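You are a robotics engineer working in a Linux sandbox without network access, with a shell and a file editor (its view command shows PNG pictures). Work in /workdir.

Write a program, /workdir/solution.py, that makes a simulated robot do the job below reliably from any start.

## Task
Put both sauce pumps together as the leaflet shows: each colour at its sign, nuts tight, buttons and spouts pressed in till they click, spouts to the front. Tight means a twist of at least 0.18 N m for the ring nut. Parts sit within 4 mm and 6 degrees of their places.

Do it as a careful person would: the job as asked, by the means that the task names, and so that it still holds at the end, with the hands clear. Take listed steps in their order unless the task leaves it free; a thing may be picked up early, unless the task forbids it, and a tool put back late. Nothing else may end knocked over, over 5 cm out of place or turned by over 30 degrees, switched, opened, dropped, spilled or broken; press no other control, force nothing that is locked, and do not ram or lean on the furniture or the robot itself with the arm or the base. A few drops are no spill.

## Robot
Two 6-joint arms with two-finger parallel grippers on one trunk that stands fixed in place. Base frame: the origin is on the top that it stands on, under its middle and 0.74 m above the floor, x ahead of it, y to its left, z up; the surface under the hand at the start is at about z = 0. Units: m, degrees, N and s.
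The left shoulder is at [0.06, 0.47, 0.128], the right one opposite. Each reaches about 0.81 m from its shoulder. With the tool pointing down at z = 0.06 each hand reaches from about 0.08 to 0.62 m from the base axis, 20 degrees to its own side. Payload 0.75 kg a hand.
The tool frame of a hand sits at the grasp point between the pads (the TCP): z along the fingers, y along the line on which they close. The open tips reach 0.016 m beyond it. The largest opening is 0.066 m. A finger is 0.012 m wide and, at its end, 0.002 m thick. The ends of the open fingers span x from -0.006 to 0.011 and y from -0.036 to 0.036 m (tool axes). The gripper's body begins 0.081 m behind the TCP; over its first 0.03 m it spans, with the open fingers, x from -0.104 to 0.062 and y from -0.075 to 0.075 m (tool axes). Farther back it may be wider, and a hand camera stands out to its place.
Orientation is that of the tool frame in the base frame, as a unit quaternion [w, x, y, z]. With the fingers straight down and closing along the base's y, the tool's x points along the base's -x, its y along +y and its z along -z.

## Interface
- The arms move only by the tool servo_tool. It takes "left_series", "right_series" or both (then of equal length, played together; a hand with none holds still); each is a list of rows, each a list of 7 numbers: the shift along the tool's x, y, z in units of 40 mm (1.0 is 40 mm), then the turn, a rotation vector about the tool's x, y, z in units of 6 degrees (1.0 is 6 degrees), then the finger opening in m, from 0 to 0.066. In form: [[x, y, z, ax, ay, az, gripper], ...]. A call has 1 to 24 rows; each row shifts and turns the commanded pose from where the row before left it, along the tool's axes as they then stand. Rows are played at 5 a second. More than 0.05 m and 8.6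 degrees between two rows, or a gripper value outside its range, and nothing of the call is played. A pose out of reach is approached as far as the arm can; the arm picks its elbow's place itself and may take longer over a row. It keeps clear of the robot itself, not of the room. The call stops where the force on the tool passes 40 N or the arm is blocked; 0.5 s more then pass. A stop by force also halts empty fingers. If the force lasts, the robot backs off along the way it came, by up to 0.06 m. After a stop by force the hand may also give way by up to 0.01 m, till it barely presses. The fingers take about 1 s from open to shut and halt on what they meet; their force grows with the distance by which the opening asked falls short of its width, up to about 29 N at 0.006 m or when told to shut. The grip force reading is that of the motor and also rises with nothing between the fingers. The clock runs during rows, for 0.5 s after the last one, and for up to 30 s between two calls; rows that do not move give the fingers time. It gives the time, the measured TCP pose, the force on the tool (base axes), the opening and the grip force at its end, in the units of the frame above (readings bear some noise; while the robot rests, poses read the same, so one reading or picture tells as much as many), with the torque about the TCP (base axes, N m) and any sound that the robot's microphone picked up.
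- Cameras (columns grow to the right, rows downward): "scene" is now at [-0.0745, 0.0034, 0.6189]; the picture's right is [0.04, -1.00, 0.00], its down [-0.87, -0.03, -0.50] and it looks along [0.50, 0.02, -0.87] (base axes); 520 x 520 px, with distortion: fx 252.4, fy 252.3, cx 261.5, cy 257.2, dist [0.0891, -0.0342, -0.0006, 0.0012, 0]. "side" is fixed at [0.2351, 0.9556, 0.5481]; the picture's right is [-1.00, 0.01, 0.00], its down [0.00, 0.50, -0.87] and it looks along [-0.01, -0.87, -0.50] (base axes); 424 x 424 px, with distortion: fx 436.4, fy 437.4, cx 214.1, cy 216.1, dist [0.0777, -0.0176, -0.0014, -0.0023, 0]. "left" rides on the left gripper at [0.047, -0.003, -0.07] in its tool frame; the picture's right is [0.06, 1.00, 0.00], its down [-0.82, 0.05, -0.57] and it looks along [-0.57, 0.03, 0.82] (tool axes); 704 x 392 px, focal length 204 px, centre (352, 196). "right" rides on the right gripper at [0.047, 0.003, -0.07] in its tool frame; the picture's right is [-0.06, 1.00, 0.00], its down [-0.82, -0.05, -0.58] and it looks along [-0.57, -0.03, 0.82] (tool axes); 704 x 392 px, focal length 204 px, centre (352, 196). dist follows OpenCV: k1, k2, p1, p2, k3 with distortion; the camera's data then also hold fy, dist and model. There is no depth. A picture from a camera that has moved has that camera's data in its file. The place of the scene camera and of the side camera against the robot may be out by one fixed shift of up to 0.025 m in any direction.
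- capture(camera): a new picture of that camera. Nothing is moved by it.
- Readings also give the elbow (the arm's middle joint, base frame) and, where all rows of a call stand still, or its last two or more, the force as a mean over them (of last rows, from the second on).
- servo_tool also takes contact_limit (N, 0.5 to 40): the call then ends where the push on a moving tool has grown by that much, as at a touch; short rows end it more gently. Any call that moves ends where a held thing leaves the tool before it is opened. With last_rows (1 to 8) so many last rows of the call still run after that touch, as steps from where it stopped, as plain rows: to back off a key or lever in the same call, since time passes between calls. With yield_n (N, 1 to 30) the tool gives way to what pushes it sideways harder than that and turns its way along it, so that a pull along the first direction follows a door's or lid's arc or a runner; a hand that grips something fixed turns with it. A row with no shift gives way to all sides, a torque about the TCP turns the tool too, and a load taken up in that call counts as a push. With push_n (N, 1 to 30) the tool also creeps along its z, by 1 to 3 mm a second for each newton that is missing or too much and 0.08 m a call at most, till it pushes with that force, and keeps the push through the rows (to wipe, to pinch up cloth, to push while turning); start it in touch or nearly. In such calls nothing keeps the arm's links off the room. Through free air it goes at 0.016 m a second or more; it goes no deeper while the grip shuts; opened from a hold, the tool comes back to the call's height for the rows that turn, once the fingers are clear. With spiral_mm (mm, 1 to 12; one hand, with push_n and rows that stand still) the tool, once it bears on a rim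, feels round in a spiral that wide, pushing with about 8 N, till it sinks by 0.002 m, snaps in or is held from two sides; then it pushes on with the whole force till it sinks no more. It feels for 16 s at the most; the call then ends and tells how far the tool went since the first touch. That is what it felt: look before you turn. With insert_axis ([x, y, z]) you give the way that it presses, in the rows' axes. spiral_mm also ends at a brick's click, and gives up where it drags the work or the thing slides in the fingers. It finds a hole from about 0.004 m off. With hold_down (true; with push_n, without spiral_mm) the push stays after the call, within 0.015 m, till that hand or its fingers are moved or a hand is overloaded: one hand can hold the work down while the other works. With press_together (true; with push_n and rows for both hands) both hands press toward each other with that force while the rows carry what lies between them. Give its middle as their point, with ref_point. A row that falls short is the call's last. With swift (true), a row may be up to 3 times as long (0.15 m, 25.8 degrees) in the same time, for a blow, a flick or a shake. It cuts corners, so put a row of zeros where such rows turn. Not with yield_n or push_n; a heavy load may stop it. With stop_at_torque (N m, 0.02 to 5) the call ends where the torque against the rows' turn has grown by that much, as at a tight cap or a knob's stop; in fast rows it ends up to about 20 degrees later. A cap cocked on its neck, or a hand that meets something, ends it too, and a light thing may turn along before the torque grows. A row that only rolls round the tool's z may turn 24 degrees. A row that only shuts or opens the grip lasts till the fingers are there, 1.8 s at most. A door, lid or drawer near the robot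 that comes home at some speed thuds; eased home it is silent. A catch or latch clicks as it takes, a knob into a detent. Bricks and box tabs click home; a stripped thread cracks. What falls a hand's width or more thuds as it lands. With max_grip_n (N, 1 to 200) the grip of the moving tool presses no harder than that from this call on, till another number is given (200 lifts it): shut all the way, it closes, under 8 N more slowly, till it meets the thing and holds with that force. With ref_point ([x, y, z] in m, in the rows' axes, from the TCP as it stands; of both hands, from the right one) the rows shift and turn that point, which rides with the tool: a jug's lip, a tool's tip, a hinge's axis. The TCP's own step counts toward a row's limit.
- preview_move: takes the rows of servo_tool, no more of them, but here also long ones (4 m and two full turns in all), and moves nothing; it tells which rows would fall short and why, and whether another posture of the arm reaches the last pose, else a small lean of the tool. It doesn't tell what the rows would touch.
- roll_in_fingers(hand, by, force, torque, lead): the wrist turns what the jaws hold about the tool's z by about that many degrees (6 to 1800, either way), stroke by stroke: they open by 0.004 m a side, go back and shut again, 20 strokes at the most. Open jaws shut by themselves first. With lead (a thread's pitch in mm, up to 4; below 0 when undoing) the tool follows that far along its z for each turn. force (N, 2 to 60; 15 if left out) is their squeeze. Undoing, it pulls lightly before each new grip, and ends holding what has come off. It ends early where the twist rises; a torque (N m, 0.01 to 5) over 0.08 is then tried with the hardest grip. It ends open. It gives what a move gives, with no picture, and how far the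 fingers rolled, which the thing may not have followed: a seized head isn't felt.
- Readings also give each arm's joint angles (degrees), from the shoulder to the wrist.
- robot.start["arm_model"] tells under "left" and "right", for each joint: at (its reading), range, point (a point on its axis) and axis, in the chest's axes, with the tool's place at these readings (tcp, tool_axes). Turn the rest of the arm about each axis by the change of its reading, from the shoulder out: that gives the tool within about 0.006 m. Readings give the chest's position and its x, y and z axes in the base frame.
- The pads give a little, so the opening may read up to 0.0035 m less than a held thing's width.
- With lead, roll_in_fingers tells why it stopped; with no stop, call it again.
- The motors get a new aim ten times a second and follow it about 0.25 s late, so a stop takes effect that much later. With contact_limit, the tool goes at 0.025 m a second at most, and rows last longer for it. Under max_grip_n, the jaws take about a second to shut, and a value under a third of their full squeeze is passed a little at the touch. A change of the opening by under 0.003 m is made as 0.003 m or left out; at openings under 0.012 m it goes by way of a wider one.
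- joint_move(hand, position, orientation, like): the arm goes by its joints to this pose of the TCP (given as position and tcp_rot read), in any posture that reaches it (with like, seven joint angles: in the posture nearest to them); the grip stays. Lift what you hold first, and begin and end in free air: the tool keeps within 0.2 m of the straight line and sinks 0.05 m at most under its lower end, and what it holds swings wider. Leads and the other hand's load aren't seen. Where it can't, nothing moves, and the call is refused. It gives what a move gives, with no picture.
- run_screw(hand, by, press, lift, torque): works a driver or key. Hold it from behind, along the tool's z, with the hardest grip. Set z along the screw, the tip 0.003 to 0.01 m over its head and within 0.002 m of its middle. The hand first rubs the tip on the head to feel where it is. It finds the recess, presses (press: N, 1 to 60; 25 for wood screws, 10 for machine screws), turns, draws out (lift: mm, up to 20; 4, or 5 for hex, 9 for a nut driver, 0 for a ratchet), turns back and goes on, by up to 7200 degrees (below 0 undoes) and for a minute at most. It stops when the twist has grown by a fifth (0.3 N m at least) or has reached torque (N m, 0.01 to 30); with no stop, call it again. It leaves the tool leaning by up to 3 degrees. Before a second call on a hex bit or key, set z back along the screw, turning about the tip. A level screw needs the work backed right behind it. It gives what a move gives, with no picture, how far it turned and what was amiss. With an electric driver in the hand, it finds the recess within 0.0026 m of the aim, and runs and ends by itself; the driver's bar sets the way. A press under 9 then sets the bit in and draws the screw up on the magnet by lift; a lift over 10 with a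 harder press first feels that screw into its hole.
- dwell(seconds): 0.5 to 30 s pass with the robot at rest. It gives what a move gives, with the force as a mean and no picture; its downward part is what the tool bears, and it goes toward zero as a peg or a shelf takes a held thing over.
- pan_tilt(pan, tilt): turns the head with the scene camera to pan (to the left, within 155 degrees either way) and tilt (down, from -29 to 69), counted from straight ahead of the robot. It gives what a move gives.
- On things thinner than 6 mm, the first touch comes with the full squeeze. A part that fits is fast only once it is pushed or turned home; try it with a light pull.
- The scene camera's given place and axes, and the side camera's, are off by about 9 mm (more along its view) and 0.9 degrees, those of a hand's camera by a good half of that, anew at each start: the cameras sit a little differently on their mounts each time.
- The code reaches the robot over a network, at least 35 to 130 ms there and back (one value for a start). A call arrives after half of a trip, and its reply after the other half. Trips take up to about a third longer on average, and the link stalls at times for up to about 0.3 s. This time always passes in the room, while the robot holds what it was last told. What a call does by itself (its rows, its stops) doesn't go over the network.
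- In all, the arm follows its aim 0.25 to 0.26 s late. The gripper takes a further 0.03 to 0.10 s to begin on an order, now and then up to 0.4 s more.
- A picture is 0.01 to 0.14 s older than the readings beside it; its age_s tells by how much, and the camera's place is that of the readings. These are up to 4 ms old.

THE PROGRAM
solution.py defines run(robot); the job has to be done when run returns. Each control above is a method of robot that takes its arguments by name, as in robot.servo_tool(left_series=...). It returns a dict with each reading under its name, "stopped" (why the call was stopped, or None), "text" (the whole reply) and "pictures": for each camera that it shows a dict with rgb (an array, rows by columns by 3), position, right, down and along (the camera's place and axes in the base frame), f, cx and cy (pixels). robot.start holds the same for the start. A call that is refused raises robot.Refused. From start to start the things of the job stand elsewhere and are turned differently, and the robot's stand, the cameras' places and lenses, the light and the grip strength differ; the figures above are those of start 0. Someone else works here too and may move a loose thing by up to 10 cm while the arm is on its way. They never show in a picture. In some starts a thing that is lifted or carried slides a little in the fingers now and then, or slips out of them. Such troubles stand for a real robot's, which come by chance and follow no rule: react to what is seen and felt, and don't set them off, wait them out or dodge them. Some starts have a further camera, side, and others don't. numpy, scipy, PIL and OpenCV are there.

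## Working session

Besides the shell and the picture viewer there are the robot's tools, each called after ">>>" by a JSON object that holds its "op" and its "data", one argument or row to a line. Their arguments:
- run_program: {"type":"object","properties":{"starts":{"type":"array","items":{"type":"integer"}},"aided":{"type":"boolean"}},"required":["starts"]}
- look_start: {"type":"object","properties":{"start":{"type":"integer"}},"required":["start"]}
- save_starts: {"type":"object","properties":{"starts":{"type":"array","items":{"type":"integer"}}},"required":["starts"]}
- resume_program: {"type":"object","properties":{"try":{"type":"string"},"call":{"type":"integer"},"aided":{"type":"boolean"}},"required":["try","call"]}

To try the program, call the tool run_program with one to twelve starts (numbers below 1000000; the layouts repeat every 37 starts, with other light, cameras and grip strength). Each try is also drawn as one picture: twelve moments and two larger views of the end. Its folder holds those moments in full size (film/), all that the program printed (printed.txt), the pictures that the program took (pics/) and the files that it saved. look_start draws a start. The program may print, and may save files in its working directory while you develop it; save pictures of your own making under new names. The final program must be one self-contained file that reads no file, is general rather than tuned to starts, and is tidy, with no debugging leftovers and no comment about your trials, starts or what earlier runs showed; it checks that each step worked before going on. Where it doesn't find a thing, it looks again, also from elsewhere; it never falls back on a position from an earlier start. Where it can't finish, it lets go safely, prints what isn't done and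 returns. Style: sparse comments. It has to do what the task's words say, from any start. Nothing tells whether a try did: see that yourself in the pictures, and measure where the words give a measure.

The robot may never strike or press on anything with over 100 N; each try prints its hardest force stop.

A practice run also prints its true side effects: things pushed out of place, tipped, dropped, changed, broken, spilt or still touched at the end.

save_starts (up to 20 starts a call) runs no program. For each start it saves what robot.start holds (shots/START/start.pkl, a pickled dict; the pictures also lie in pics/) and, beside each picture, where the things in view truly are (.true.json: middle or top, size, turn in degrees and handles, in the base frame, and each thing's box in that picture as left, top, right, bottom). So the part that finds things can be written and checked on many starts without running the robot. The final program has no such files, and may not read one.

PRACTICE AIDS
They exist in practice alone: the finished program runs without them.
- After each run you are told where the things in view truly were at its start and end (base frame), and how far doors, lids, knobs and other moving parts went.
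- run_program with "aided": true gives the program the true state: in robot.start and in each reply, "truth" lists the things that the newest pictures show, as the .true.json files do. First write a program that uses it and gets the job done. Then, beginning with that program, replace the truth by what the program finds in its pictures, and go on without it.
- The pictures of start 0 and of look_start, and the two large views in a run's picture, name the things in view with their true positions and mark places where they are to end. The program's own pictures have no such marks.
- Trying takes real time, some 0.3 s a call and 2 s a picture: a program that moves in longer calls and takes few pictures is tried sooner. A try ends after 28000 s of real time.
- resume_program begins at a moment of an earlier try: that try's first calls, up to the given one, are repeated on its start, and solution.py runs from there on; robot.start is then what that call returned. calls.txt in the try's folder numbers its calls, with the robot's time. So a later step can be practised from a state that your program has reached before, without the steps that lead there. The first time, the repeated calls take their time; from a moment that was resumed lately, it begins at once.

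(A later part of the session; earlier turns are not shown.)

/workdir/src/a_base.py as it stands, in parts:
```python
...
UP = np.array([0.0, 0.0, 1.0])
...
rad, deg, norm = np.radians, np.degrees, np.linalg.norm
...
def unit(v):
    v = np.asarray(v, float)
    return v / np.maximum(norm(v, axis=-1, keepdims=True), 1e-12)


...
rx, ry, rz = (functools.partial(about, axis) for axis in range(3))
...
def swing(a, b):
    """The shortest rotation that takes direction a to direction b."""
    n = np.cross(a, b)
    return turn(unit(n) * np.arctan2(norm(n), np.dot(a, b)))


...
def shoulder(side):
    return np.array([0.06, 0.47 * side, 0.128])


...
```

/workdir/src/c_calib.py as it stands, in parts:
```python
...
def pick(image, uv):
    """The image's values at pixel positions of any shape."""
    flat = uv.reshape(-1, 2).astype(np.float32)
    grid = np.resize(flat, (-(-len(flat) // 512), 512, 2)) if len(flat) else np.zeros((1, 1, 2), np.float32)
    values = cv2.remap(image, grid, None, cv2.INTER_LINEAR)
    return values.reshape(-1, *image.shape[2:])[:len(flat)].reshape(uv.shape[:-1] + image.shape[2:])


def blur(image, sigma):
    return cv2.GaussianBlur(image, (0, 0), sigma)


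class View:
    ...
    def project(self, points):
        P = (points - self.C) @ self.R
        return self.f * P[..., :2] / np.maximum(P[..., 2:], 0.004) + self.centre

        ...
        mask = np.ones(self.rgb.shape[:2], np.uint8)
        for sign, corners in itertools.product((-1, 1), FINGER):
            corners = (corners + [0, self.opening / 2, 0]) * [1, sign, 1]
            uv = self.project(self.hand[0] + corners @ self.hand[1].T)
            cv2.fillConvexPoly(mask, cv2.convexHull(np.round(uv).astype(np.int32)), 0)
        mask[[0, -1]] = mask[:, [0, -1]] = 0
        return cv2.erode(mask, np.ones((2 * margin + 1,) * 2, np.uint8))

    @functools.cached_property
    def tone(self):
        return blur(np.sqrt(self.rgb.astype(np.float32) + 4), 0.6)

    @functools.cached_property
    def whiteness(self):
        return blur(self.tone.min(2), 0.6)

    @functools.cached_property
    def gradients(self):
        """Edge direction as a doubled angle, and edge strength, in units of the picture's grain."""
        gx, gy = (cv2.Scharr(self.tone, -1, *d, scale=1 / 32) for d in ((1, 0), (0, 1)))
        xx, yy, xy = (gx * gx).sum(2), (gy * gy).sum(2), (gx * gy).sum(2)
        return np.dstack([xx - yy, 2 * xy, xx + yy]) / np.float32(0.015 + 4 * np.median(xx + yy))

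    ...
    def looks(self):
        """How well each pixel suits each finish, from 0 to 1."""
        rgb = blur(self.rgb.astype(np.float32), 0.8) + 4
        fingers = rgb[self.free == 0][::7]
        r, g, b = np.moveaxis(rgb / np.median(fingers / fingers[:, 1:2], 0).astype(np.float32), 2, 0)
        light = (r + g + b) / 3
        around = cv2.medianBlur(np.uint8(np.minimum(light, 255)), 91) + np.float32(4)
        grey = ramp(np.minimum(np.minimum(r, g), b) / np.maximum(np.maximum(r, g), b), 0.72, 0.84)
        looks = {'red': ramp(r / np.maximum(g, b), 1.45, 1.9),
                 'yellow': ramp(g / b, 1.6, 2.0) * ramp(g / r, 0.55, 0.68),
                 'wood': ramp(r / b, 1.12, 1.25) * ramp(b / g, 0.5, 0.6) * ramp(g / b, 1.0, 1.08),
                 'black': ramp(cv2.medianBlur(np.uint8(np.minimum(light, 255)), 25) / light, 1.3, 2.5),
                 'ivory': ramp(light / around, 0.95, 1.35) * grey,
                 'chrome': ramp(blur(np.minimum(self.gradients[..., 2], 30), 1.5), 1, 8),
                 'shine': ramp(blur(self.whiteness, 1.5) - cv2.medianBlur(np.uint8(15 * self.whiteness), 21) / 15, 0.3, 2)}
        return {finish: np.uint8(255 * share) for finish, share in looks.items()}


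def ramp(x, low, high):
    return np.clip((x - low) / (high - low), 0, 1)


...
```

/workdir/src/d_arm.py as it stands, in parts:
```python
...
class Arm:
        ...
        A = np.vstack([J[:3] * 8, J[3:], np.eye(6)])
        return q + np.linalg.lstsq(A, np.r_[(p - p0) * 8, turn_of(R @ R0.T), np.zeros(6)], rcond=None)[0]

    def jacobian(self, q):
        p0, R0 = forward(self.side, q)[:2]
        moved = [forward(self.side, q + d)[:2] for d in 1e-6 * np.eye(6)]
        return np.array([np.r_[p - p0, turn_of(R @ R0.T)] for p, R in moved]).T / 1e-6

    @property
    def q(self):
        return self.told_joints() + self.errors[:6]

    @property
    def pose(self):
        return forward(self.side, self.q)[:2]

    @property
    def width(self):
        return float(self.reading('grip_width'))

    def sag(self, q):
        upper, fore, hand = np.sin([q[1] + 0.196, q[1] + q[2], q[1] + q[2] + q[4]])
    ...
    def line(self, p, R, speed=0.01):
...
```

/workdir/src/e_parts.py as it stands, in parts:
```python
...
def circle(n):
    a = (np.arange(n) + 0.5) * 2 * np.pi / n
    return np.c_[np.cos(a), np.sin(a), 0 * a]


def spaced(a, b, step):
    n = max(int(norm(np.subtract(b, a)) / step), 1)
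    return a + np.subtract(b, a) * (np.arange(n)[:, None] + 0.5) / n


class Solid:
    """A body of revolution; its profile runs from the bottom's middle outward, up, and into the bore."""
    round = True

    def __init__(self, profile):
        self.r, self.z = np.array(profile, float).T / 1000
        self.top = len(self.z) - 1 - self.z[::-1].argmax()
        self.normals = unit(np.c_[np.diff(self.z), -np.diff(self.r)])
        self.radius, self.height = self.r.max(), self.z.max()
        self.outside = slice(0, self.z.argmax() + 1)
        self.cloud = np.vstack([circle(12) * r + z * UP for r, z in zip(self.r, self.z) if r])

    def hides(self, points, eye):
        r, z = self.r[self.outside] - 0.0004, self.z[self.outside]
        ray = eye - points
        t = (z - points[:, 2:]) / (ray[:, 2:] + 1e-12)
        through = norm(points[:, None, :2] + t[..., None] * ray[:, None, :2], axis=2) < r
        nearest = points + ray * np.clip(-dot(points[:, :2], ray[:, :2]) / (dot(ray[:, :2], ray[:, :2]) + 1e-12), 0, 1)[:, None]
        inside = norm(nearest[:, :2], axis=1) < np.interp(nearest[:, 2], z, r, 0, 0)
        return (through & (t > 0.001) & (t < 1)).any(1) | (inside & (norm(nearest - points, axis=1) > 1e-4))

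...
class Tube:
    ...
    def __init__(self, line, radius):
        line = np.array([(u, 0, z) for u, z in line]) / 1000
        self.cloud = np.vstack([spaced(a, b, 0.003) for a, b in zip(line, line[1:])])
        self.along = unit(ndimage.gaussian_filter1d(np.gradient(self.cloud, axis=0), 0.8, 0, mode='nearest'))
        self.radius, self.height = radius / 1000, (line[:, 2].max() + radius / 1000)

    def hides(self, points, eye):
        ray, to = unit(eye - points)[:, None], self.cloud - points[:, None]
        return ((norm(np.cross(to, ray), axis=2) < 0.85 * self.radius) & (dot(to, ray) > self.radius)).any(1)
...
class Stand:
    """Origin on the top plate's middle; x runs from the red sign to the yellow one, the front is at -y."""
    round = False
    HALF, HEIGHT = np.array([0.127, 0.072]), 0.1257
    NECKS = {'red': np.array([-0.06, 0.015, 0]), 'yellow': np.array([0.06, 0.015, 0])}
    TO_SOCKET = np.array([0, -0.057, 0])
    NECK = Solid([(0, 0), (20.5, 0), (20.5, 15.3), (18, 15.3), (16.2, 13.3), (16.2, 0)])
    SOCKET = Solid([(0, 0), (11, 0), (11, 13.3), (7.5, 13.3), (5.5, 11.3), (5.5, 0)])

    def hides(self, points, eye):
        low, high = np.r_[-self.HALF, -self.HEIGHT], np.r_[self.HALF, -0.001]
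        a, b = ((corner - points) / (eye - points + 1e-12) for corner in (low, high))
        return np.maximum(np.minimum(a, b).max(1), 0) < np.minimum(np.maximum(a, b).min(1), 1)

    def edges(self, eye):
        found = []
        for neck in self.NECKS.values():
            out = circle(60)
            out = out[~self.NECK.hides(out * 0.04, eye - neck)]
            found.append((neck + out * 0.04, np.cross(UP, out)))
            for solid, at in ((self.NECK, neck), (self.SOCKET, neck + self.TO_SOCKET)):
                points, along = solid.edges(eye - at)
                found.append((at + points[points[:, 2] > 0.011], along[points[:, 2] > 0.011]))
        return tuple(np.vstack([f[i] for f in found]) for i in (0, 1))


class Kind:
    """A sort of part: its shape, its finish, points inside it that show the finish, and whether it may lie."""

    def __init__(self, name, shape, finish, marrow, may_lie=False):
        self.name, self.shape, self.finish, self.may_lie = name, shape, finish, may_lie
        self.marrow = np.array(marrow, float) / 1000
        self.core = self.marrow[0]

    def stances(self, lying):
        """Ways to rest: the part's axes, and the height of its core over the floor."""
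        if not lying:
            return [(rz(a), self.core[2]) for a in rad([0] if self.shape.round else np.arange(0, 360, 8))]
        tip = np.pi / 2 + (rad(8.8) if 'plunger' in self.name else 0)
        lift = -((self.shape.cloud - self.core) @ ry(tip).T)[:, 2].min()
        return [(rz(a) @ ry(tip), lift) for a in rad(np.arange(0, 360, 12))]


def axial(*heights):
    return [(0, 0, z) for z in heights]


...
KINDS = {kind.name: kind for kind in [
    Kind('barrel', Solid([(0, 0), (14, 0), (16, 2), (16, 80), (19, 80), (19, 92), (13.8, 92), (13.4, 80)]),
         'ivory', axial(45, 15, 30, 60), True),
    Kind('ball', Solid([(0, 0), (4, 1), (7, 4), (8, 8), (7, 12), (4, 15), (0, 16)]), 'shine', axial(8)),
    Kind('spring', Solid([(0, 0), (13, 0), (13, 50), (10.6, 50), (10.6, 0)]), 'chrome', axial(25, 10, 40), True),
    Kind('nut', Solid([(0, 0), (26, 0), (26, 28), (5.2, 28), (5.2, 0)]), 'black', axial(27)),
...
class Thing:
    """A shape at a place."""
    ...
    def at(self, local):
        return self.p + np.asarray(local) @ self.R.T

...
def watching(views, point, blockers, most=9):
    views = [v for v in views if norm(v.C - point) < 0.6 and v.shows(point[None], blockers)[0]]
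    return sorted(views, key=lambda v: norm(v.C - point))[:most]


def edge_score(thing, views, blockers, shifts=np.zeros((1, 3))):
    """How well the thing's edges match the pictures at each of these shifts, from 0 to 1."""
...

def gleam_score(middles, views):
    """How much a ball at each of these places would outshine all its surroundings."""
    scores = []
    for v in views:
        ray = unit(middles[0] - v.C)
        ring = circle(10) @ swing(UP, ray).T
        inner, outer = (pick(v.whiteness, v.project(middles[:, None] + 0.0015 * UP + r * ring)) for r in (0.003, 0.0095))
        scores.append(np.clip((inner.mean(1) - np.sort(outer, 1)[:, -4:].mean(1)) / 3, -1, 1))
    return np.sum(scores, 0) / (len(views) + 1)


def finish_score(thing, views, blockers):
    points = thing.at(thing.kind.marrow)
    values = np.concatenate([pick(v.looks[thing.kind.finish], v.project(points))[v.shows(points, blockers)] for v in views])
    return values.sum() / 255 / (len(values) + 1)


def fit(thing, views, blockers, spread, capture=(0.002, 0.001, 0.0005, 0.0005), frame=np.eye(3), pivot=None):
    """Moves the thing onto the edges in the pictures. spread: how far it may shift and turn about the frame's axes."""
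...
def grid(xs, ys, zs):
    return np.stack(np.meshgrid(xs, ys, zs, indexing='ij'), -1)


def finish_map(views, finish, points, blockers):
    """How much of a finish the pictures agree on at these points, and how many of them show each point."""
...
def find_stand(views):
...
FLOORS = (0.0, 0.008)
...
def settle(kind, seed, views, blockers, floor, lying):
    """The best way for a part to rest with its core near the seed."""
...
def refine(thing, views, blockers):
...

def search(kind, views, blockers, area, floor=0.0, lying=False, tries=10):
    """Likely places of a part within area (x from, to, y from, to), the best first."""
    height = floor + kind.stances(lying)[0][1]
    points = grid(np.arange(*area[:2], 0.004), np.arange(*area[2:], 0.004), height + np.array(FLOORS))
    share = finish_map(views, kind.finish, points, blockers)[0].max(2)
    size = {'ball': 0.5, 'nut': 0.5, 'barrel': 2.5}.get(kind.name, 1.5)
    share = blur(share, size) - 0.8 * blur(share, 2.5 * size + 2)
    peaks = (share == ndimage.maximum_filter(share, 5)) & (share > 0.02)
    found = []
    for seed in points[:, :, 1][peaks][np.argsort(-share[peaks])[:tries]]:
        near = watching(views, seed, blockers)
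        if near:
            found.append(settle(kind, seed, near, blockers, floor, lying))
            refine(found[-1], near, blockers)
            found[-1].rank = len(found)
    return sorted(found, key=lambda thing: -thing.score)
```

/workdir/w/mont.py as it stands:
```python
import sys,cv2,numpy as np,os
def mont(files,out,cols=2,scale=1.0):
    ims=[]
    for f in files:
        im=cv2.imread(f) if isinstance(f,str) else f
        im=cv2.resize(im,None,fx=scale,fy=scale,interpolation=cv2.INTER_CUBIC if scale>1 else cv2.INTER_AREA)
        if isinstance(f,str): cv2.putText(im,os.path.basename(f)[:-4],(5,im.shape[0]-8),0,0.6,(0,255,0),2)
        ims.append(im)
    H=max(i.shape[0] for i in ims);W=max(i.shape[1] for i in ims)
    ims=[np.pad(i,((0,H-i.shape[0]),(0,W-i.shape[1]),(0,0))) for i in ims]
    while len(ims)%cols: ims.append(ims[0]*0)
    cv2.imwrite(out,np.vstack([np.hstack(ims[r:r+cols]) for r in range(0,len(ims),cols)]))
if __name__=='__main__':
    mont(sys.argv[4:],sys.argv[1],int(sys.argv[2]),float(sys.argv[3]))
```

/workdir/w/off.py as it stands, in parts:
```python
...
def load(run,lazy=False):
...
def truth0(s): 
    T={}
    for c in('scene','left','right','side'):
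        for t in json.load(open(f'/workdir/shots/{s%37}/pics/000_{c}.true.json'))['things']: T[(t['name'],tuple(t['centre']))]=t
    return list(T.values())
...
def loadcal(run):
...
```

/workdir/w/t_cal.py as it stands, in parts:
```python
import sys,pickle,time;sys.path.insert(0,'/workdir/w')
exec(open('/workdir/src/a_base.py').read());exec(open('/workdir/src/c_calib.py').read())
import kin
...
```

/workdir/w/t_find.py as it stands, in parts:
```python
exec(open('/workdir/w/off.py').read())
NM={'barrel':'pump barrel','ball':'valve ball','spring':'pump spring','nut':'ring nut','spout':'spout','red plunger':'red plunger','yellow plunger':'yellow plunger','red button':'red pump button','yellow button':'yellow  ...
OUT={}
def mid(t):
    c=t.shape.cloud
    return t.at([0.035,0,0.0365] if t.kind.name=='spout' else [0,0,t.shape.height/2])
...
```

View /workdir/w/a.png

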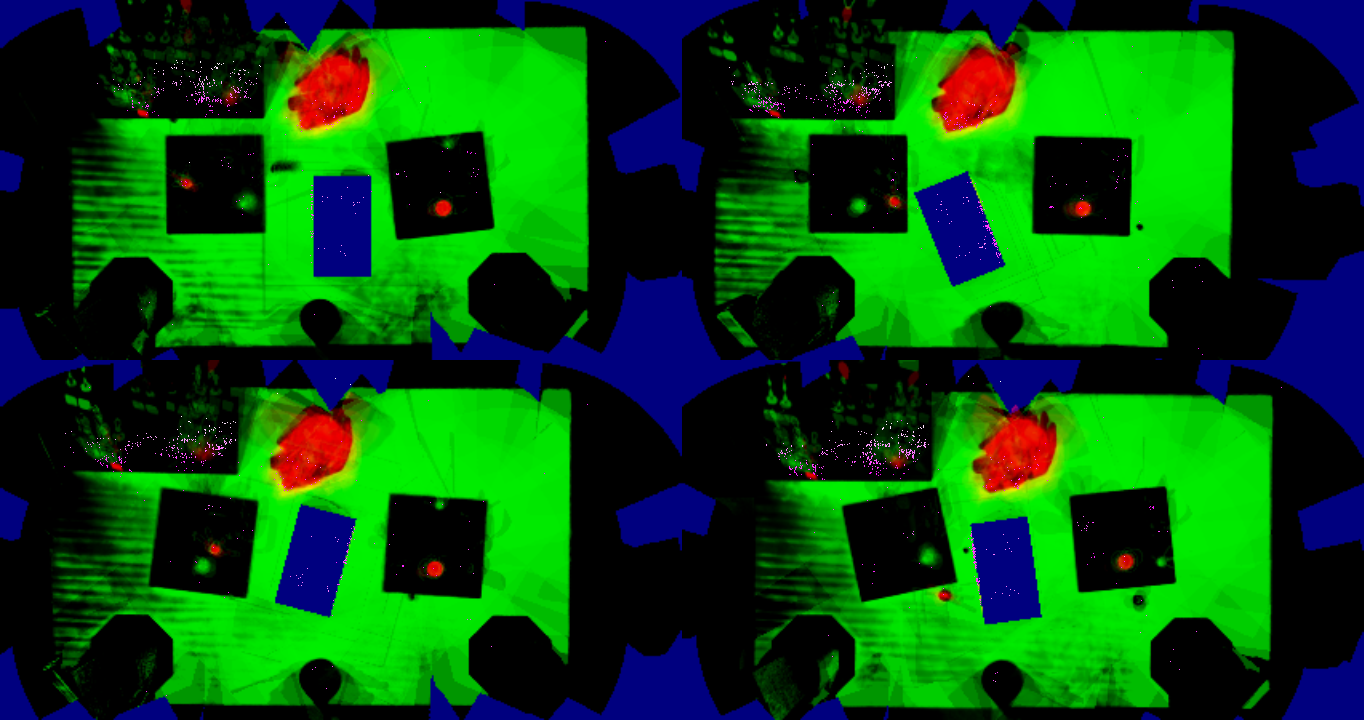

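```bash
cd /workdir && python3 - <<'EOF'
p='/workdir/src/c_calib.py';s=open(p).read()
s=s.replace('''    @functools.cached_property
    def lines(self):''','''    @functools.cached_property
    def texture(self):
        return np.log1p(blur(self.gradients[..., 2], 0.8))

    @functools.cached_property
    def lines(self):''')
s=s.replace(""",
                 'shine': ramp(blur(self.whiteness, 1.5) - cv2.medianBlur(np.uint8(15 * self.whiteness), 21) / 15, 0.3, 2)}""","}")
s=s.replace("'chrome': ramp(blur(np.minimum(self.gradients[..., 2], 30), 1.5), 1, 8)","'chrome': ramp(blur(self.texture, 1.2), 0.5, 2.4)")
open(p,'w').write(s)
p='/workdir/src/e_parts.py';s=open(p).read()
s=s.replace("'shine', axial(8)","'chrome', axial(8)")
a=s.index("def gleam_score");b=s.index("def finish_score")
s=s[:a]+'''def ball_score(middles, views):
    """How much a ball at each of these places would stand out by its gleam and its reflections."""
    total = 0
    for v in views:
        ring = circle(10) @ swing(UP, unit(middles[0] - v.C)).T
        inner, rim, outer, beyond = (v.project(middles[:, None] + r * ring) for r in (0.003, 0.006, 0.0095, 0.013))
        gleam = pick(v.whiteness, inner).mean(1) - np.sort(pick(v.whiteness, outer), 1)[:, -4:].mean(1)
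        busy = np.sort(pick(v.texture, np.hstack([inner, rim])), 1)[:, :15].mean(1)
        busy -= np.sort(pick(v.texture, beyond), 1)[:, 3:9].mean(1)
        total += 0.3 * np.clip(gleam / 3, -1, 1) + 0.7 * np.clip(busy / 1.8, -1, 1)
    return total / (len(views) + 1)


'''+s[b:]
s=s.replace("gleam_score","ball_score")
# blocks
s=s.replace('''class Solid:''','''class Block:
    """A box or a cylinder that the arms keep clear of."""

    def __init__(self, middle, half, R=np.eye(3)):
        self.middle, self.half, self.R = np.array(middle, float), np.array(half, float), R

    def distance(self, points):
        d = np.abs((points - self.middle) @ self.R)
        if len(self.half) == 2:
            d = np.stack([np.hypot(d[..., 0], d[..., 1]), d[..., 2]], -1)
        d = d - self.half
        return norm(np.maximum(d, 0), axis=-1) + np.minimum(d.max(-1), 0)


def post(x, y, radius, top, bottom=0.0):
    return Block([x, y, (top + bottom) / 2], [radius, (top - bottom) / 2])


class Solid:''')
s=s.replace("""        self.top = len(self.z) - 1 - self.z[::-1].argmax()
""","")
s=s.replace("""for r, z in zip(self.r, self.z) if r])
""","""for r, z in zip(self.r, self.z) if r])
        self.blocks = [post(0, 0, self.r[k:k + 2].max(), self.z[k + 1], self.z[k])
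                       for k in range(self.outside.stop - 1) if self.z[k + 1] > self.z[k]]
""")
s=s.replace("""(line[:, 2].max() + radius / 1000)
""","""(line[:, 2].max() + radius / 1000)
        self.blocks = [Block((a + b) / 2, [self.radius, norm(b - a) / 2 + 0.002], swing(UP, unit(b - a)))
                       for a, b in zip(line, line[1:])]
""")
s=s.replace("""(5.5, 11.3), (5.5, 0)])
""","""(5.5, 11.3), (5.5, 0)])
    blocks = [Block([0, 0, -HEIGHT / 2], [*HALF, HEIGHT / 2]), *(post(x, 0.015, 0.0215, 0.0153) for x in (-0.06, 0.06)),
              *(post(x, -0.042, 0.011, 0.0133) for x in (-0.06, 0.06))]
""")
s=s.replace('''class Kind:''','''class Tray:
    HALF, FLOOR, RIM = 0.12, 0.008, 0.013
    blocks = [Block(rz(a) @ [0.1175, 0, 0.0065], [0.0025, 0.12, 0.0065], rz(a)) for a in rad([0, 90, 180, 270])]

    def edges(self, eye):
        side = spaced([self.HALF, -self.HALF, 0], [self.HALF, self.HALF, 0], 0.008)
        sides = [rz(a) for a in rad([0, 90, 180, 270])]
        return (np.vstack([side @ R.T + UP * (0.003 if eye @ R[:, 0] > self.HALF else self.RIM) for R in sides]),
                np.vstack([0 * side + R[:, 1] for R in sides]))


class Kind:''')
s=s.replace('''    def hides(self, points, eye):
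        return self.shape.hides(''','''    @property
    def blocks(self):
        return [Block(self.at(b.middle), b.half, self.R @ b.R) for b in self.shape.blocks]

    def hides(self, points, eye):
        return self.shape.hides(''')
a=s.index("def search(")
s=s[:a]+'''def search(kind, views, blockers, taken, area, floor, lying, tries):
    """Likely places of a part within area (x from, to, y from, to) and outside the taken blocks, the best first."""
    height = floor + kind.stances(lying)[0][1]
    points = grid(np.arange(*area[:2], 0.004), np.arange(*area[2:], 0.004), height + np.array(FLOORS))
    share = finish_map(views, kind.finish, points, blockers)[0].max(2)
    size = {'ball': 0.8, 'nut': 0.5, 'barrel': 2.5}.get(kind.name, 1.5)
    share = blur(share, size) - 0.8 * blur(share, 1.5 * size + 2)
    peaks = (share == ndimage.maximum_filter(share, 5)) & (share > 0.02)
    seeds = points[:, :, 1][peaks][np.argsort(-share[peaks])]
    found = []
    for seed in seeds[gap(seeds, taken) > 0.002][:tries]:
        near = watching(views, seed, blockers)
        if near:
            found.append(settle(kind, seed, near, blockers, floor, lying))
            refine(found[-1], near, blockers)
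            found[-1].rank = len(found)
    found = [thing for thing in found if gap(thing.at(kind.marrow), taken).min() > 0.002]
    return sorted(found, key=lambda thing: -thing.score)


def gap(points, blocks):
    return np.min([b.distance(points) for b in blocks] + [np.ones(points.shape[:-1])], 0)


'''
open(p,'w').write(s)
EOF
cat > src/f_room.py <<'EOF'
# ---------------------------------------------------------------- the room

TABLE = (0.02, 0.62, -0.68, 0.68)
WANTED = {'red button': 1, 'yellow button': 1, 'red plunger': 1, 'yellow plunger': 1, 'nut': 2, 'barrel': 2,
          'spout': 2, 'spring': 2, 'ball': 2}
SURE = {'red button': 0.48, 'yellow button': 0.48, 'spout': 0.36, 'spring': 0.27, 'ball': 0.33}


def sure(thing):
    return thing.score > SURE.get(thing.kind.name, 0.31)


def find_trays(views, blockers, floor):
    points = grid(np.arange(0.05, 0.6, 0.004), np.arange(-0.66, 0.66, 0.004), [floor + 0.008])[:, :, 0]
    wood, count = finish_map(views, 'wood', points, blockers)
    bare = np.where(count > 0, 0.5 - wood, 0)
    cells, matches = np.moveaxis(np.mgrid[-46:47, -46:47], 0, -1) * 0.004, []
    yaws = rad(np.arange(-45, 45, 3))
    for yaw in yaws:
        out = np.abs(cells @ rz(yaw)[:2, :2]).max(-1) - Tray.HALF
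        inner, outer = (out < 0) & (out > -0.02), (out > 0) & (out < 0.02)
        matches.append(cv2.filter2D(bare, -1, inner / inner.sum() - outer / outer.sum(), borderType=cv2.BORDER_CONSTANT))
    matches, trays = np.array(matches), []
    for _ in range(2):
        k, i, j = np.unravel_index(matches.argmax(), matches.shape)
        if matches[k, i, j] > 0.25:
            trays.append(Thing(Tray(), [*points[i, j, :2], floor], rz(yaws[k])))
            fit(trays[-1], views, blockers, [0.004, 0.004, 1e-4, 1e-3, 1e-3, 0.03])
        matches[:, norm(points - points[i, j], axis=2) < 0.24] = 0
    return trays


def find_walls(views, blockers, floor):
    """The table stands in a corner: its far edge and its right edge are at the walls."""
    walls = []
    for axis, sign, ways, across in ((0, 1, np.arange(0.56, 0.9, 0.004), np.arange(-0.5, -0.2, 0.01)),
                                     (1, -1, np.arange(0.52, 0.9, 0.004), np.arange(0.22, 0.58, 0.01))):
        points = np.moveaxis(grid(*[sign * ways, across][::1 - 2 * axis], [floor])[:, :, 0], axis, 0)
        wood = np.percentile(finish_map(views, 'wood', points, blockers)[0], 75, axis=1) > 0.3
        edge = ways[np.argmin(np.r_[wood[:-1], False])]
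        walls.append(Block(np.eye(3)[axis] * sign * (edge + 2), [2, 2, 2]))
    return walls + [Block(walls[0].middle + [-0.09, 0, 2.22], [2, 2, 2])]


def find_leaflet(points):
    """The leaflet is the leaning plane that holds most of the points that were seen."""
    points, tip, best = points[(points[:, 2] > 0.02) & (points[:, 2] < 0.27) & (points[:, 0] > 0.33)], rad(35), []
    for yaw in rad(np.arange(-50, 50, 0.5)):
        R = rz(yaw) @ ry(tip)
        depth = points @ R[:, 0]
        counts, bins = np.histogram(depth, np.arange(0, 0.7, 0.003))
        best.append((counts.max(), bins[counts.argmax()] + 0.0015, yaw))
    count, depth, yaw = max(best)
    if count < 40:
        return []
    R = rz(yaw) @ ry(tip)
    low, high = np.percentile((points @ R[:, 1])[np.abs(points @ R[:, 0] - depth) < 0.003], [0.5, 99.5])
    foot = depth * np.tan(tip)
    return [Block(R @ [depth + 0.1, (low + high) / 2, foot + 0.11], [0.1, (high - low) / 2 + 0.035, 0.22], R)]


def find_cloth(views, blockers, floor):
    levels = floor + np.arange(0.015, 0.14, 0.02)
    points = grid(np.arange(0.3, 0.64, 0.008), np.arange(-0.5, 0.3, 0.008), levels)
    solid = finish_map(views, 'yellow', points, blockers)[0] > 0.55
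    heap = ndimage.binary_opening(ndimage.binary_closing(solid[..., 0], iterations=2), iterations=3)
    top = ndimage.maximum_filter((solid * levels).max(2), 3) + 0.015
    inner = ndimage.binary_erosion(heap)[::3, ::3]
    return [post(x, y, 0.018, z) for (x, y, _), z in zip(points[::3, ::3, 0][inner], top[::3, ::3][inner])]


class Room:
    """What is known of the things on the table."""

    def __init__(self, views, points):
        self.views = views
        self.stand = find_stand(views)
        self.floor = self.stand.p[2] - Stand.HEIGHT
        self.trays = find_trays(views, [self.stand], self.floor)
        self.walls = find_walls(views, [self.stand], self.floor)
        self.fixed = [*self.walls, *find_leaflet(points), *find_cloth(views, [self.stand], self.floor),
                      post(0, 0, 0.06, 0.04), post(-0.02, 0, 0.045, 0.7),
                      *(post(*shoulder(side)[:2], *size) for side in (1, -1) for size in ((0.115, 0.04), (0.075, 0.16)))]
        self.loose, self.fitted = [], []
        for name in WANTED:
            self.look_for(KINDS[name], views, TABLE)
        self.holders = [post(*t.p[:2], 0.012, self.floor + 0.03) for t in self.loose if t.kind.name == 'spout']

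    def blocks(self, without=None):
        things = [self.stand, *self.trays, *self.loose, *self.fitted]
        return self.fixed + self.holders + [b for t in things if t is not without for b in t.blocks]

    def blockers(self, without=None):
        return [self.stand] + [t for t in self.loose + self.fitted if t is not without and t.kind.name == 'barrel']

    def floor_at(self, points):
        inside = [(np.abs((points - t.p) @ t.R)[..., :2] < Tray.HALF).all(-1) for t in self.trays]
        return self.floor + Tray.FLOOR * np.any(inside + [points[..., 0] > 9], 0)

    def missing(self, kind):
        return WANTED[kind.name] - sum(t.kind is kind for t in self.loose + self.fitted)

    def look_for(self, kind, views, area):
        """Adds the parts of this kind that are missing and show in the views. Returns doubtful places."""
        doubts = []
        for lying, tries in ((False, 6), (True, 8), (False, 30)):
            if self.missing(kind) > 0 and (kind.may_lie or not lying):
                taken = self.fixed + [b for t in [self.stand] + self.loose for b in t.blocks]
                taken += [post(*t.p[:2], 0.014, 0.03) for t in self.loose if t.kind.name == 'spout']
                for thing in search(kind, views, self.blockers(), taken, area, self.floor, lying, tries):
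                    apart = gap(thing.at(kind.marrow), [b for t in self.loose for b in t.blocks]).min() > 0.002
                    if apart:
                        (self.loose if sure(thing) and self.missing(kind) > 0 else doubts).append(thing)
        self.doubts = getattr(self, 'doubts', []) + doubts
        return sorted(doubts, key=lambda thing: -thing.score)


EOF
cat > w/t_room.py <<'EOF'
exec(open('/workdir/w/t_find.py').read().split("def test")[0])
def topview(rm,k=500):
    P=grid(np.arange(0.8,-0.1,-1/k),np.arange(0.75,-0.85,-1/k),[0])[:,:,0];im=np.zeros(P.shape[:2]+(3,),np.uint8)
    m,c=finish_map(rm.views,'wood',P+UP*.004,[rm.stand]);im[...,1]=m*120
    B=rm.blocks()
    for ch,z in((2,0.011),(0,0.07)):
        g=np.ones(P.shape[:2])
        for b in B:
            n=b.distance(P[::8,::8]+UP*z)<0.03;n=cv2.resize(np.uint8(n),P.shape[1::-1],interpolation=0)>0;g[n]=np.minimum(g[n],b.distance(P[n]+UP*z))
        im[...,ch]=(g<0)*200
    return im
if __name__=='__main__':
  ims=[]
  for r in sys.argv[1].split(','):
    D,V=loadcal(('007' if r in('0','28') else '009')+'_start'+r);V=[v for v in V if not hasattr(v,'tag')];T=truth0(D['start']);t0=time.time()
    rm=Room(V,D['X']);t1=time.time()-t0;ts=[t for t in T if t['name']=='sauce stand'][0];off=rm.stand.p-np.r_[ts['centre'][:2],.1257]
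    o=[]
    for k in WANTED:
        tt=[t for t in T if t['name']==NM[k]];F=[f for f in rm.loose if f.kind.name==k];Dd=[f for f in rm.doubts if f.kind.name==k]
        w=['%d#%d'%(f.score*100,f.rank)+('' if min(norm(mid(f)-t['centre']-off) for t in tt)<0.009 else 'WRONG') for f in F]
        w+=['MISS']*rm.missing(KINDS[k])
        if Dd: f=max(Dd,key=lambda f:f.score);w.append(('x' if min(norm(mid(f)-t['centre']-off) for t in tt)>0.009 else 'ok')+'%d'%(f.score*100))
        if k in('barrel','spout','spring','ball') or 'WRONG' in ''.join(w) or 'MISS' in w: o.append(k+' '+' '.join(w))
    print(r,'%.0fs'%t1,len(rm.trays),'walls %.2f %.2f'%(rm.walls[0].middle[0]-2,rm.walls[1].middle[1]+2),' | '.join(o),flush=True)
    ims.append(topview(rm,280));rm.views=[];pickle.dump(rm.__dict__,open(D['run']+'/room.pkl','wb')) if 0 else 0
  mont(ims,sys.argv[2],3,1)
EOF
export OMP_NUM_THREADS=1; time (python3 w/t_room.py 0,2,4,5,8,14,15 w/a.png > w/o0.txt & python3 w/t_room.py 19,21,26,28,29,31,34 w/b.png > w/o1.txt; wait); cat w/o0.txt w/o1.txt; python3 w/mont.py w/c.png 1 1 w/a.png w/b.png
```

```text
0 18s 2 walls 0.67 -0.62 barrel 68#1 44#6 x7 | spout 58#1 56#6 x25 | spring 49#4 39#2 x9 | ball 89#3 48#2WRONG x47
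2 23s 2 walls 0.74 -0.67 barrel 69#1 56#3 x12 | spout 54#3 46#8 x26 | spring 57#4 MISS ok24 | ball 87#1 51#2WRONG x44
4 15s 2 walls 0.74 -0.63 barrel 62#1 46#7 x16 | spout 58#3 51#5 x8 | spring 51#2 41#1 x11 | ball 50#2WRONG 46#1WRONG x40
5 23s 2 walls 0.72 -0.68 barrel 62#1 60#2 x3 | spout 55#6 46#8 x18 | spring 53#2 35#6 x18 | ball 89#2 88#4 x42
8 10s 2 walls 0.73 -0.78 barrel 67#2 65#1 x4 | spout 49#6 49#4 x8 | spring 46#3 38#2 x7 | ball 82#4 75#2 x52
14 12s 2 walls 0.73 -0.67 red plunger MISS x0 | barrel 67#1 57#2 x1 | spout 54#1 43#2 x8 | spring 51#5 31#3 x18 | ball 86#2 48#1WRONG x43
15 10s 2 walls 0.73 -0.62 barrel 68#1 52#2 x9 | spout 52#3 49#5 x15 | spring 43#3 40#1 x11 | ball 84#2 83#5 x48
19 19s 2 walls 0.73 -0.58 barrel 59#1 MISS x16 | spout 60#2 51#6 x8 | spring 53#1 42#7 x14 | ball 85#3 73#4 x48
21 10s 2 walls 0.73 -0.72 barrel 74#1 60#6 x12 | spout 58#2 50#5 x19 | spring 54#2 38#3 x13 | ball 88#2 82#4 x53
26 21s 2 walls 0.73 -0.68 barrel 69#1 40#8 x18 | spout 50#1 43#6 x19 | spring 44#2 47#6 x18 | ball 55#1WRONG 51#2WRONG x48
28 10s 2 walls 0.72 -0.68 barrel 65#1 58#2 x9 | spout 55#2 43#6 x11 | spring 46#2 41#1 x9 | ball 83#2 52#3WRONG x50
29 14s 2 walls 0.73 -0.63 barrel 61#1 44#10 x23 | spout 51#2 46#6 | spring 43#4 42#6 x11 | ball 65#3 50#2WRONG x47
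31 19s 2 walls 0.73 -0.78 barrel 63#1 62#2 x4 | spout 45#6 60#6 x22 | spring 49#1 34#4 x13 | ball 69#6 49#1WRONG x47
34 18s 2 walls 0.74 -0.63 barrel 58#1 56#3 x11 | spout 54#1 46#6 x24 | spring 46#4 36#1 x11 | ball 90#2 53#1WRONG x43
real	1m56.229s
user	3m49.320s
sys	0m1.044s
```

View /workdir/w/c.png

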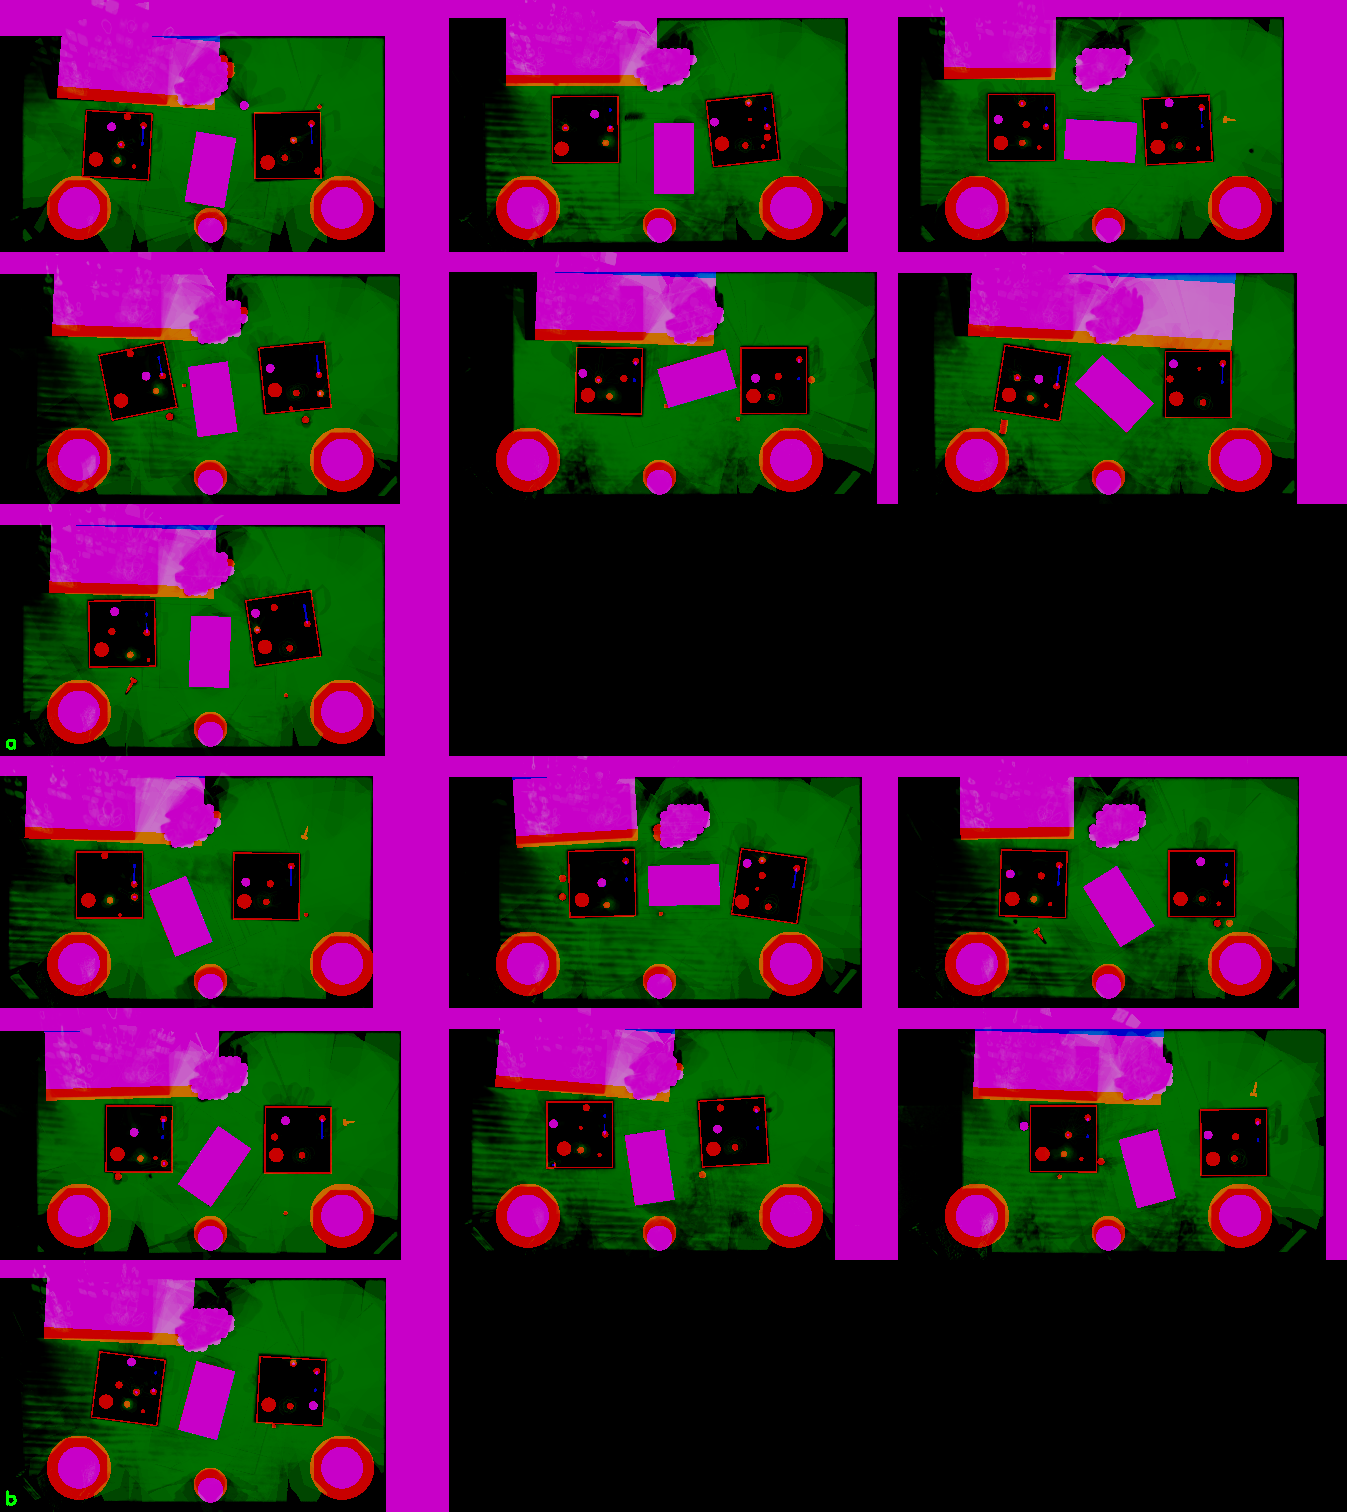

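```bash
cd /workdir && python3 - <<'EOF'
p='/workdir/src/f_room.py';s=open(p).read()
s=s.replace("""    low, high = np.percentile((points @ R[:, 1])[np.abs(points @ R[:, 0] - depth) < 0.003], [0.5, 99.5])
""","""    across = np.sort((points @ R[:, 1])[np.abs(points @ R[:, 0] - depth) < 0.003])
    low, high = max(np.split(across, np.flatnonzero(np.diff(across) > 0.045) + 1), key=len)[[1, -2]]
""").replace("(high - low) / 2 + 0.035","(high - low) / 2 + 0.03")
open(p,'w').write(s)
p='/workdir/src/e_parts.py';s=open(p).read()
s=s.replace("'ivory', axial(45, 15, 30, 60), True)","'chrome', [(0, 0, 91), *(circle(6) * 16 + 91 * UP)], True)")
s=s.replace("'barrel': 2.5}","'barrel': 3.5}")
open(p,'w').write(s)
p='/workdir/src/c_calib.py';s=open(p).read()
s=s.replace("""                 'ivory': ramp(light / around, 0.95, 1.35) * grey,
""","").replace("""        around = cv2.medianBlur(np.uint8(np.minimum(light, 255)), 91) + np.float32(4)
        grey = ramp(np.minimum(np.minimum(r, g), b) / np.maximum(np.maximum(r, g), b), 0.72, 0.84)
""","")
open(p,'w').write(s)
EOF
cat > w/t_ball.py <<'EOF'
exec(open('/workdir/w/t_find.py').read().split("def test")[0])
R_=[]
for r in sys.argv[1].split(','):
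    D,V=loadcal(('007' if r in('0','28') else '009')+'_start'+r);V=[v for v in V if not hasattr(v,'tag')];T=truth0(D['start'])
    rm=Room(V,D['X']);ts=[t for t in T if t['name']=='sauce stand'][0];off=rm.stand.p-np.r_[ts['centre'][:2],.1257]
    print(r,['%d#%d'%(f.score*100,f.rank) for f in rm.loose if f.kind.name=='barrel'],[k for k in WANTED if rm.missing(KINDS[k])])
    rm.loose=[t for t in rm.loose if t.kind.name!='ball'];tt=[t for t in T if t['name']=='valve ball']
    taken=rm.fixed+[b for t in [rm.stand]+rm.loose for b in t.blocks]+rm.holders
    for f in search(KINDS['ball'],V,rm.blockers(),taken,TABLE,rm.floor,False,16):
        c=mid(f);lab=min(norm(c-t['centre']-off) for t in tt);W=watching(V,c,rm.blockers());P=[]
        for v in W:
            ring=circle(12)@swing(UP,unit(c-v.C)).T;uv=v.project(c+np.array([1.5,3,4.5,6,8,10,13])[:,None,None]/1000*ring)
            P.append((pick(v.whiteness,uv),pick(v.texture,uv),edge_score(f,[v],[])[0]))
        R_.append((r,lab,f.score,f.rank,c,P))
pickle.dump(R_,open(sys.argv[2],'wb'))
EOF
export OMP_NUM_THREADS=1; (python3 w/t_ball.py 0,2,4,5,8,14,15 w/b0.pkl > w/o0.txt & python3 w/t_ball.py 19,21,26,28,29,31,34 w/b1.pkl > w/o1.txt; wait); cat w/o0.txt w/o1.txt
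cat > w/t_ball2.py <<'EOF'
import pickle,numpy as np
np.set_printoptions(precision=2,suppress=True,linewidth=200)
R=pickle.load(open('w/b0.pkl','rb'))+pickle.load(open('w/b1.pkl','rb'))
R=[r for r in R if r[1]<0.009 or r[1]>0.02]
def feat(P):
    F=[]
    for w,t,e in P:
        s=np.sort(w[:4].ravel());o=np.median(w[6])
        F.append([np.clip((w[1].mean()-np.sort(w[5])[-4:].mean())/3,-1,1),np.clip((s[-6:].mean()-o)/3,-1,1),np.clip((s[-6:].mean()-np.sort(w[5:].ravel())[-5])/3,-1,1),np.clip((s[-6:].mean()-s[:6].mean())/5,0,1),
          np.clip((np.sort(t[[1,3]].ravel())[:18].mean()-np.sort(t[6])[4:11].mean())/1.8,-1,1),np.clip((t[:4].mean()-np.median(t[6]))/3,-1,1),t[:3].mean()/4,e,np.clip((w[:3].mean()-w[4].mean())/3,-1,1)])
    return np.sum(F,0)/(len(P)+1)
X=np.array([feat(r[5]) for r in R]);y=np.array([r[1]<0.009 for r in R]);print(y.sum(),len(y))
for j in range(X.shape[1]): print(j,np.sort(X[y,j])[:5],np.sort(X[~y,j])[::-1][:5])
A=np.c_[X,np.ones(len(X))];w=np.zeros(A.shape[1])
for i in range(50):
    p=1/(1+np.exp(-A@w));L=np.diag([.02]*X.shape[1]+[0]);w+=np.linalg.solve(A.T@(A*(p*(1-p))[:,None])+L,A.T@(y-p)-L@w)
print(w);s=A@w;print(np.sort(s[y])[:8],np.sort(s[~y])[::-1][:8])
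print([(r[0],r[3]) for r in R if r[1]<0.009])
EOF
python3 w/t_ball2.py
```

```text
0 ['66#1', '59#2'] []
2 ['70#1', '64#2'] ['spring']
4 ['68#1', '61#2'] []
5 ['68#1', '65#2'] []
8 ['71#1', '69#2'] []
14 ['66#1', '60#3'] []
15 ['68#1', '62#2'] []
19 ['64#2', '48#1'] []
21 ['70#1', '62#2'] []
26 ['69#1', '59#2'] []
28 ['67#1', '66#2'] []
29 ['59#2', '58#1'] []
31 ['66#1', '60#2'] []
34 ['66#2', '60#1'] []
20 216
0 [0.06 0.14 0.26 0.3  0.3 ] [-0.08 -0.11 -0.14 -0.14 -0.15]
1 [0.54 0.72 0.77 0.77 0.78] [0.87 0.77 0.63 0.58 0.57]
2 [0.47 0.63 0.64 0.71 0.71] [0.27 0.26 0.26 0.23 0.23]
3 [0.63 0.7  0.7  0.7  0.76] [0.87 0.84 0.81 0.8  0.8 ]
4 [0.79 0.79 0.79 0.79 0.85] [0.9  0.9  0.9  0.89 0.89]
5 [0.76 0.76 0.77 0.77 0.79] [0.89 0.89 0.88 0.88 0.86]
6 [0.69 0.76 0.81 0.84 0.85] [1.04 0.95 0.95 0.95 0.93]
7 [0.07 0.09 0.1  0.11 0.11] [0.24 0.24 0.24 0.21 0.21]
8 [0.35 0.46 0.6  0.6  0.61] [0.45 0.36 0.31 0.29 0.27]
[  5.2    2.22   5.25   1.78   3.76   2.29   1.83   1.21   3.8  -12.46]
[1.34 3.13 4.5  4.5  4.79 6.53 6.77 7.43] [-2.79 -3.76 -4.21 -4.37 -4.58 -4.74 -4.87 -5.1 ]
[('0', 3), ('0', 11), ('0', 13), ('2', 1), ('5', 2), ('5', 4), ('8', 4), ('8', 2), ('14', 2), ('15', 2), ('15', 5), ('19', 3), ('19', 4), ('21', 2), ('21', 4), ('28', 2), ('29', 3), ('31', 6), ('34', 2), ('34', 13)]
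```

```bash
cd /workdir && python3 - <<'EOF'
p='/workdir/src/e_parts.py';s=open(p).read()
s=s.replace("'chrome', axial(8)","'shine', axial(8)")
a=s.index("        ring = circle(10) @ swing");b=s.index("    return total / (len(views) + 1)")
s=s[:a]+'''        rings = np.array([1.5, 3, 4.5, 6, 8, 10, 13])[:, None, None] / 1000 * circle(12) @ swing(UP, unit(middles[0] - v.C)).T
        uv = v.project(middles[:, None, None] + rings)
        white, texture = pick(v.whiteness, uv), pick(v.texture, uv)
        gleam = white[:, :3].mean((1, 2)) - ranked(white[:, 4], 3, 12)
        glint = ranked(white[:, :4], -6, None) - ranked(white[:, 5:], -6, -3)
        busy = ranked(texture[:, 1:4], 0, 27) - ranked(texture[:, 6], 4, 11)
        total += np.clip(np.c_[gleam / 4, glint / 4, busy / 2.5], -1, 1) @ [0.4, 0.35, 0.25]
'''+s[b:]
s=s.replace('''def ball_score''','''def ranked(values, first, last):
    return np.sort(values.reshape(len(values), -1), 1)[:, first:last].mean(1)


def ball_score''')
open(p,'w').write(s)
p='/workdir/src/c_calib.py';s=open(p).read()
s=s.replace("""        return {finish: np.uint8""","""        glint = cv2.dilate(self.whiteness, np.ones((3, 3))) - cv2.medianBlur(np.uint8(15 * self.whiteness), 21) / 15
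        looks['shine'] = looks['chrome'] * ramp(blur(glint, 1.2), 0.5, 3)
        return {finish: np.uint8""")
open(p,'w').write(s)
p='/workdir/src/f_room.py';s=open(p).read()
s=s.replace("'spring': 0.27, 'ball': 0.33","'spring': 0.22, 'ball': 0.4")
open(p,'w').write(s)
EOF
export OMP_NUM_THREADS=1; time (python3 w/t_room.py 0,2,4,5,8,14,15 w/a.png > w/o0.txt & python3 w/t_room.py 19,21,26,28,29,31,34 w/b.png > w/o1.txt; wait); cat w/o0.txt w/o1.txt | sed 's/barrel.*| spring/spring/'
```

```text
0 19s 2 walls 0.67 -0.62 spring 49#4 39#2 x9 | ball 82#1 49#2 x23
2 26s 2 walls 0.74 -0.67 spring 57#4 24#3 x16 | ball 83#1 MISS x38
4 12s 2 walls 0.74 -0.63 spring 51#2 41#1 x11 | ball 70#1 47#3 x26
5 24s 2 walls 0.72 -0.68 spring 53#2 35#6 x18 | ball 85#1 79#2 x47
8 10s 2 walls 0.73 -0.78 spring 46#3 38#2 x7 | ball 78#1 58#2 x43
14 13s 2 walls 0.73 -0.67 spring 51#5 31#3 x18 | ball 71#1 70#2 x34
15 12s 2 walls 0.73 -0.62 spring 43#3 40#1 x11 | ball 75#1 73#2 x44
19 17s 2 walls 0.73 -0.58 spring 53#1 42#7 x14 | ball 83#1 60#2 x36
21 11s 2 walls 0.73 -0.72 spring 54#2 38#3 x13 | ball 85#1 69#2 x27
26 17s 2 walls 0.73 -0.68 spring 44#2 47#6 x18 | ball 76#2 65#1 x44
28 11s 2 walls 0.72 -0.68 spring 46#2 41#1 x9 | ball 74#1 60#2 x26
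29 10s 2 walls 0.73 -0.63 spring 43#4 42#6 x11 | ball 61#1 41#6 x35
31 20s 2 walls 0.73 -0.78 spring 49#1 34#4 x13 | ball 78#1 52#2 x19
34 20s 2 walls 0.74 -0.63 spring 46#4 36#1 x11 | ball 84#1 46#3 x26
real	2m1.893s
user	3m50.964s
sys	0m0.908s
```

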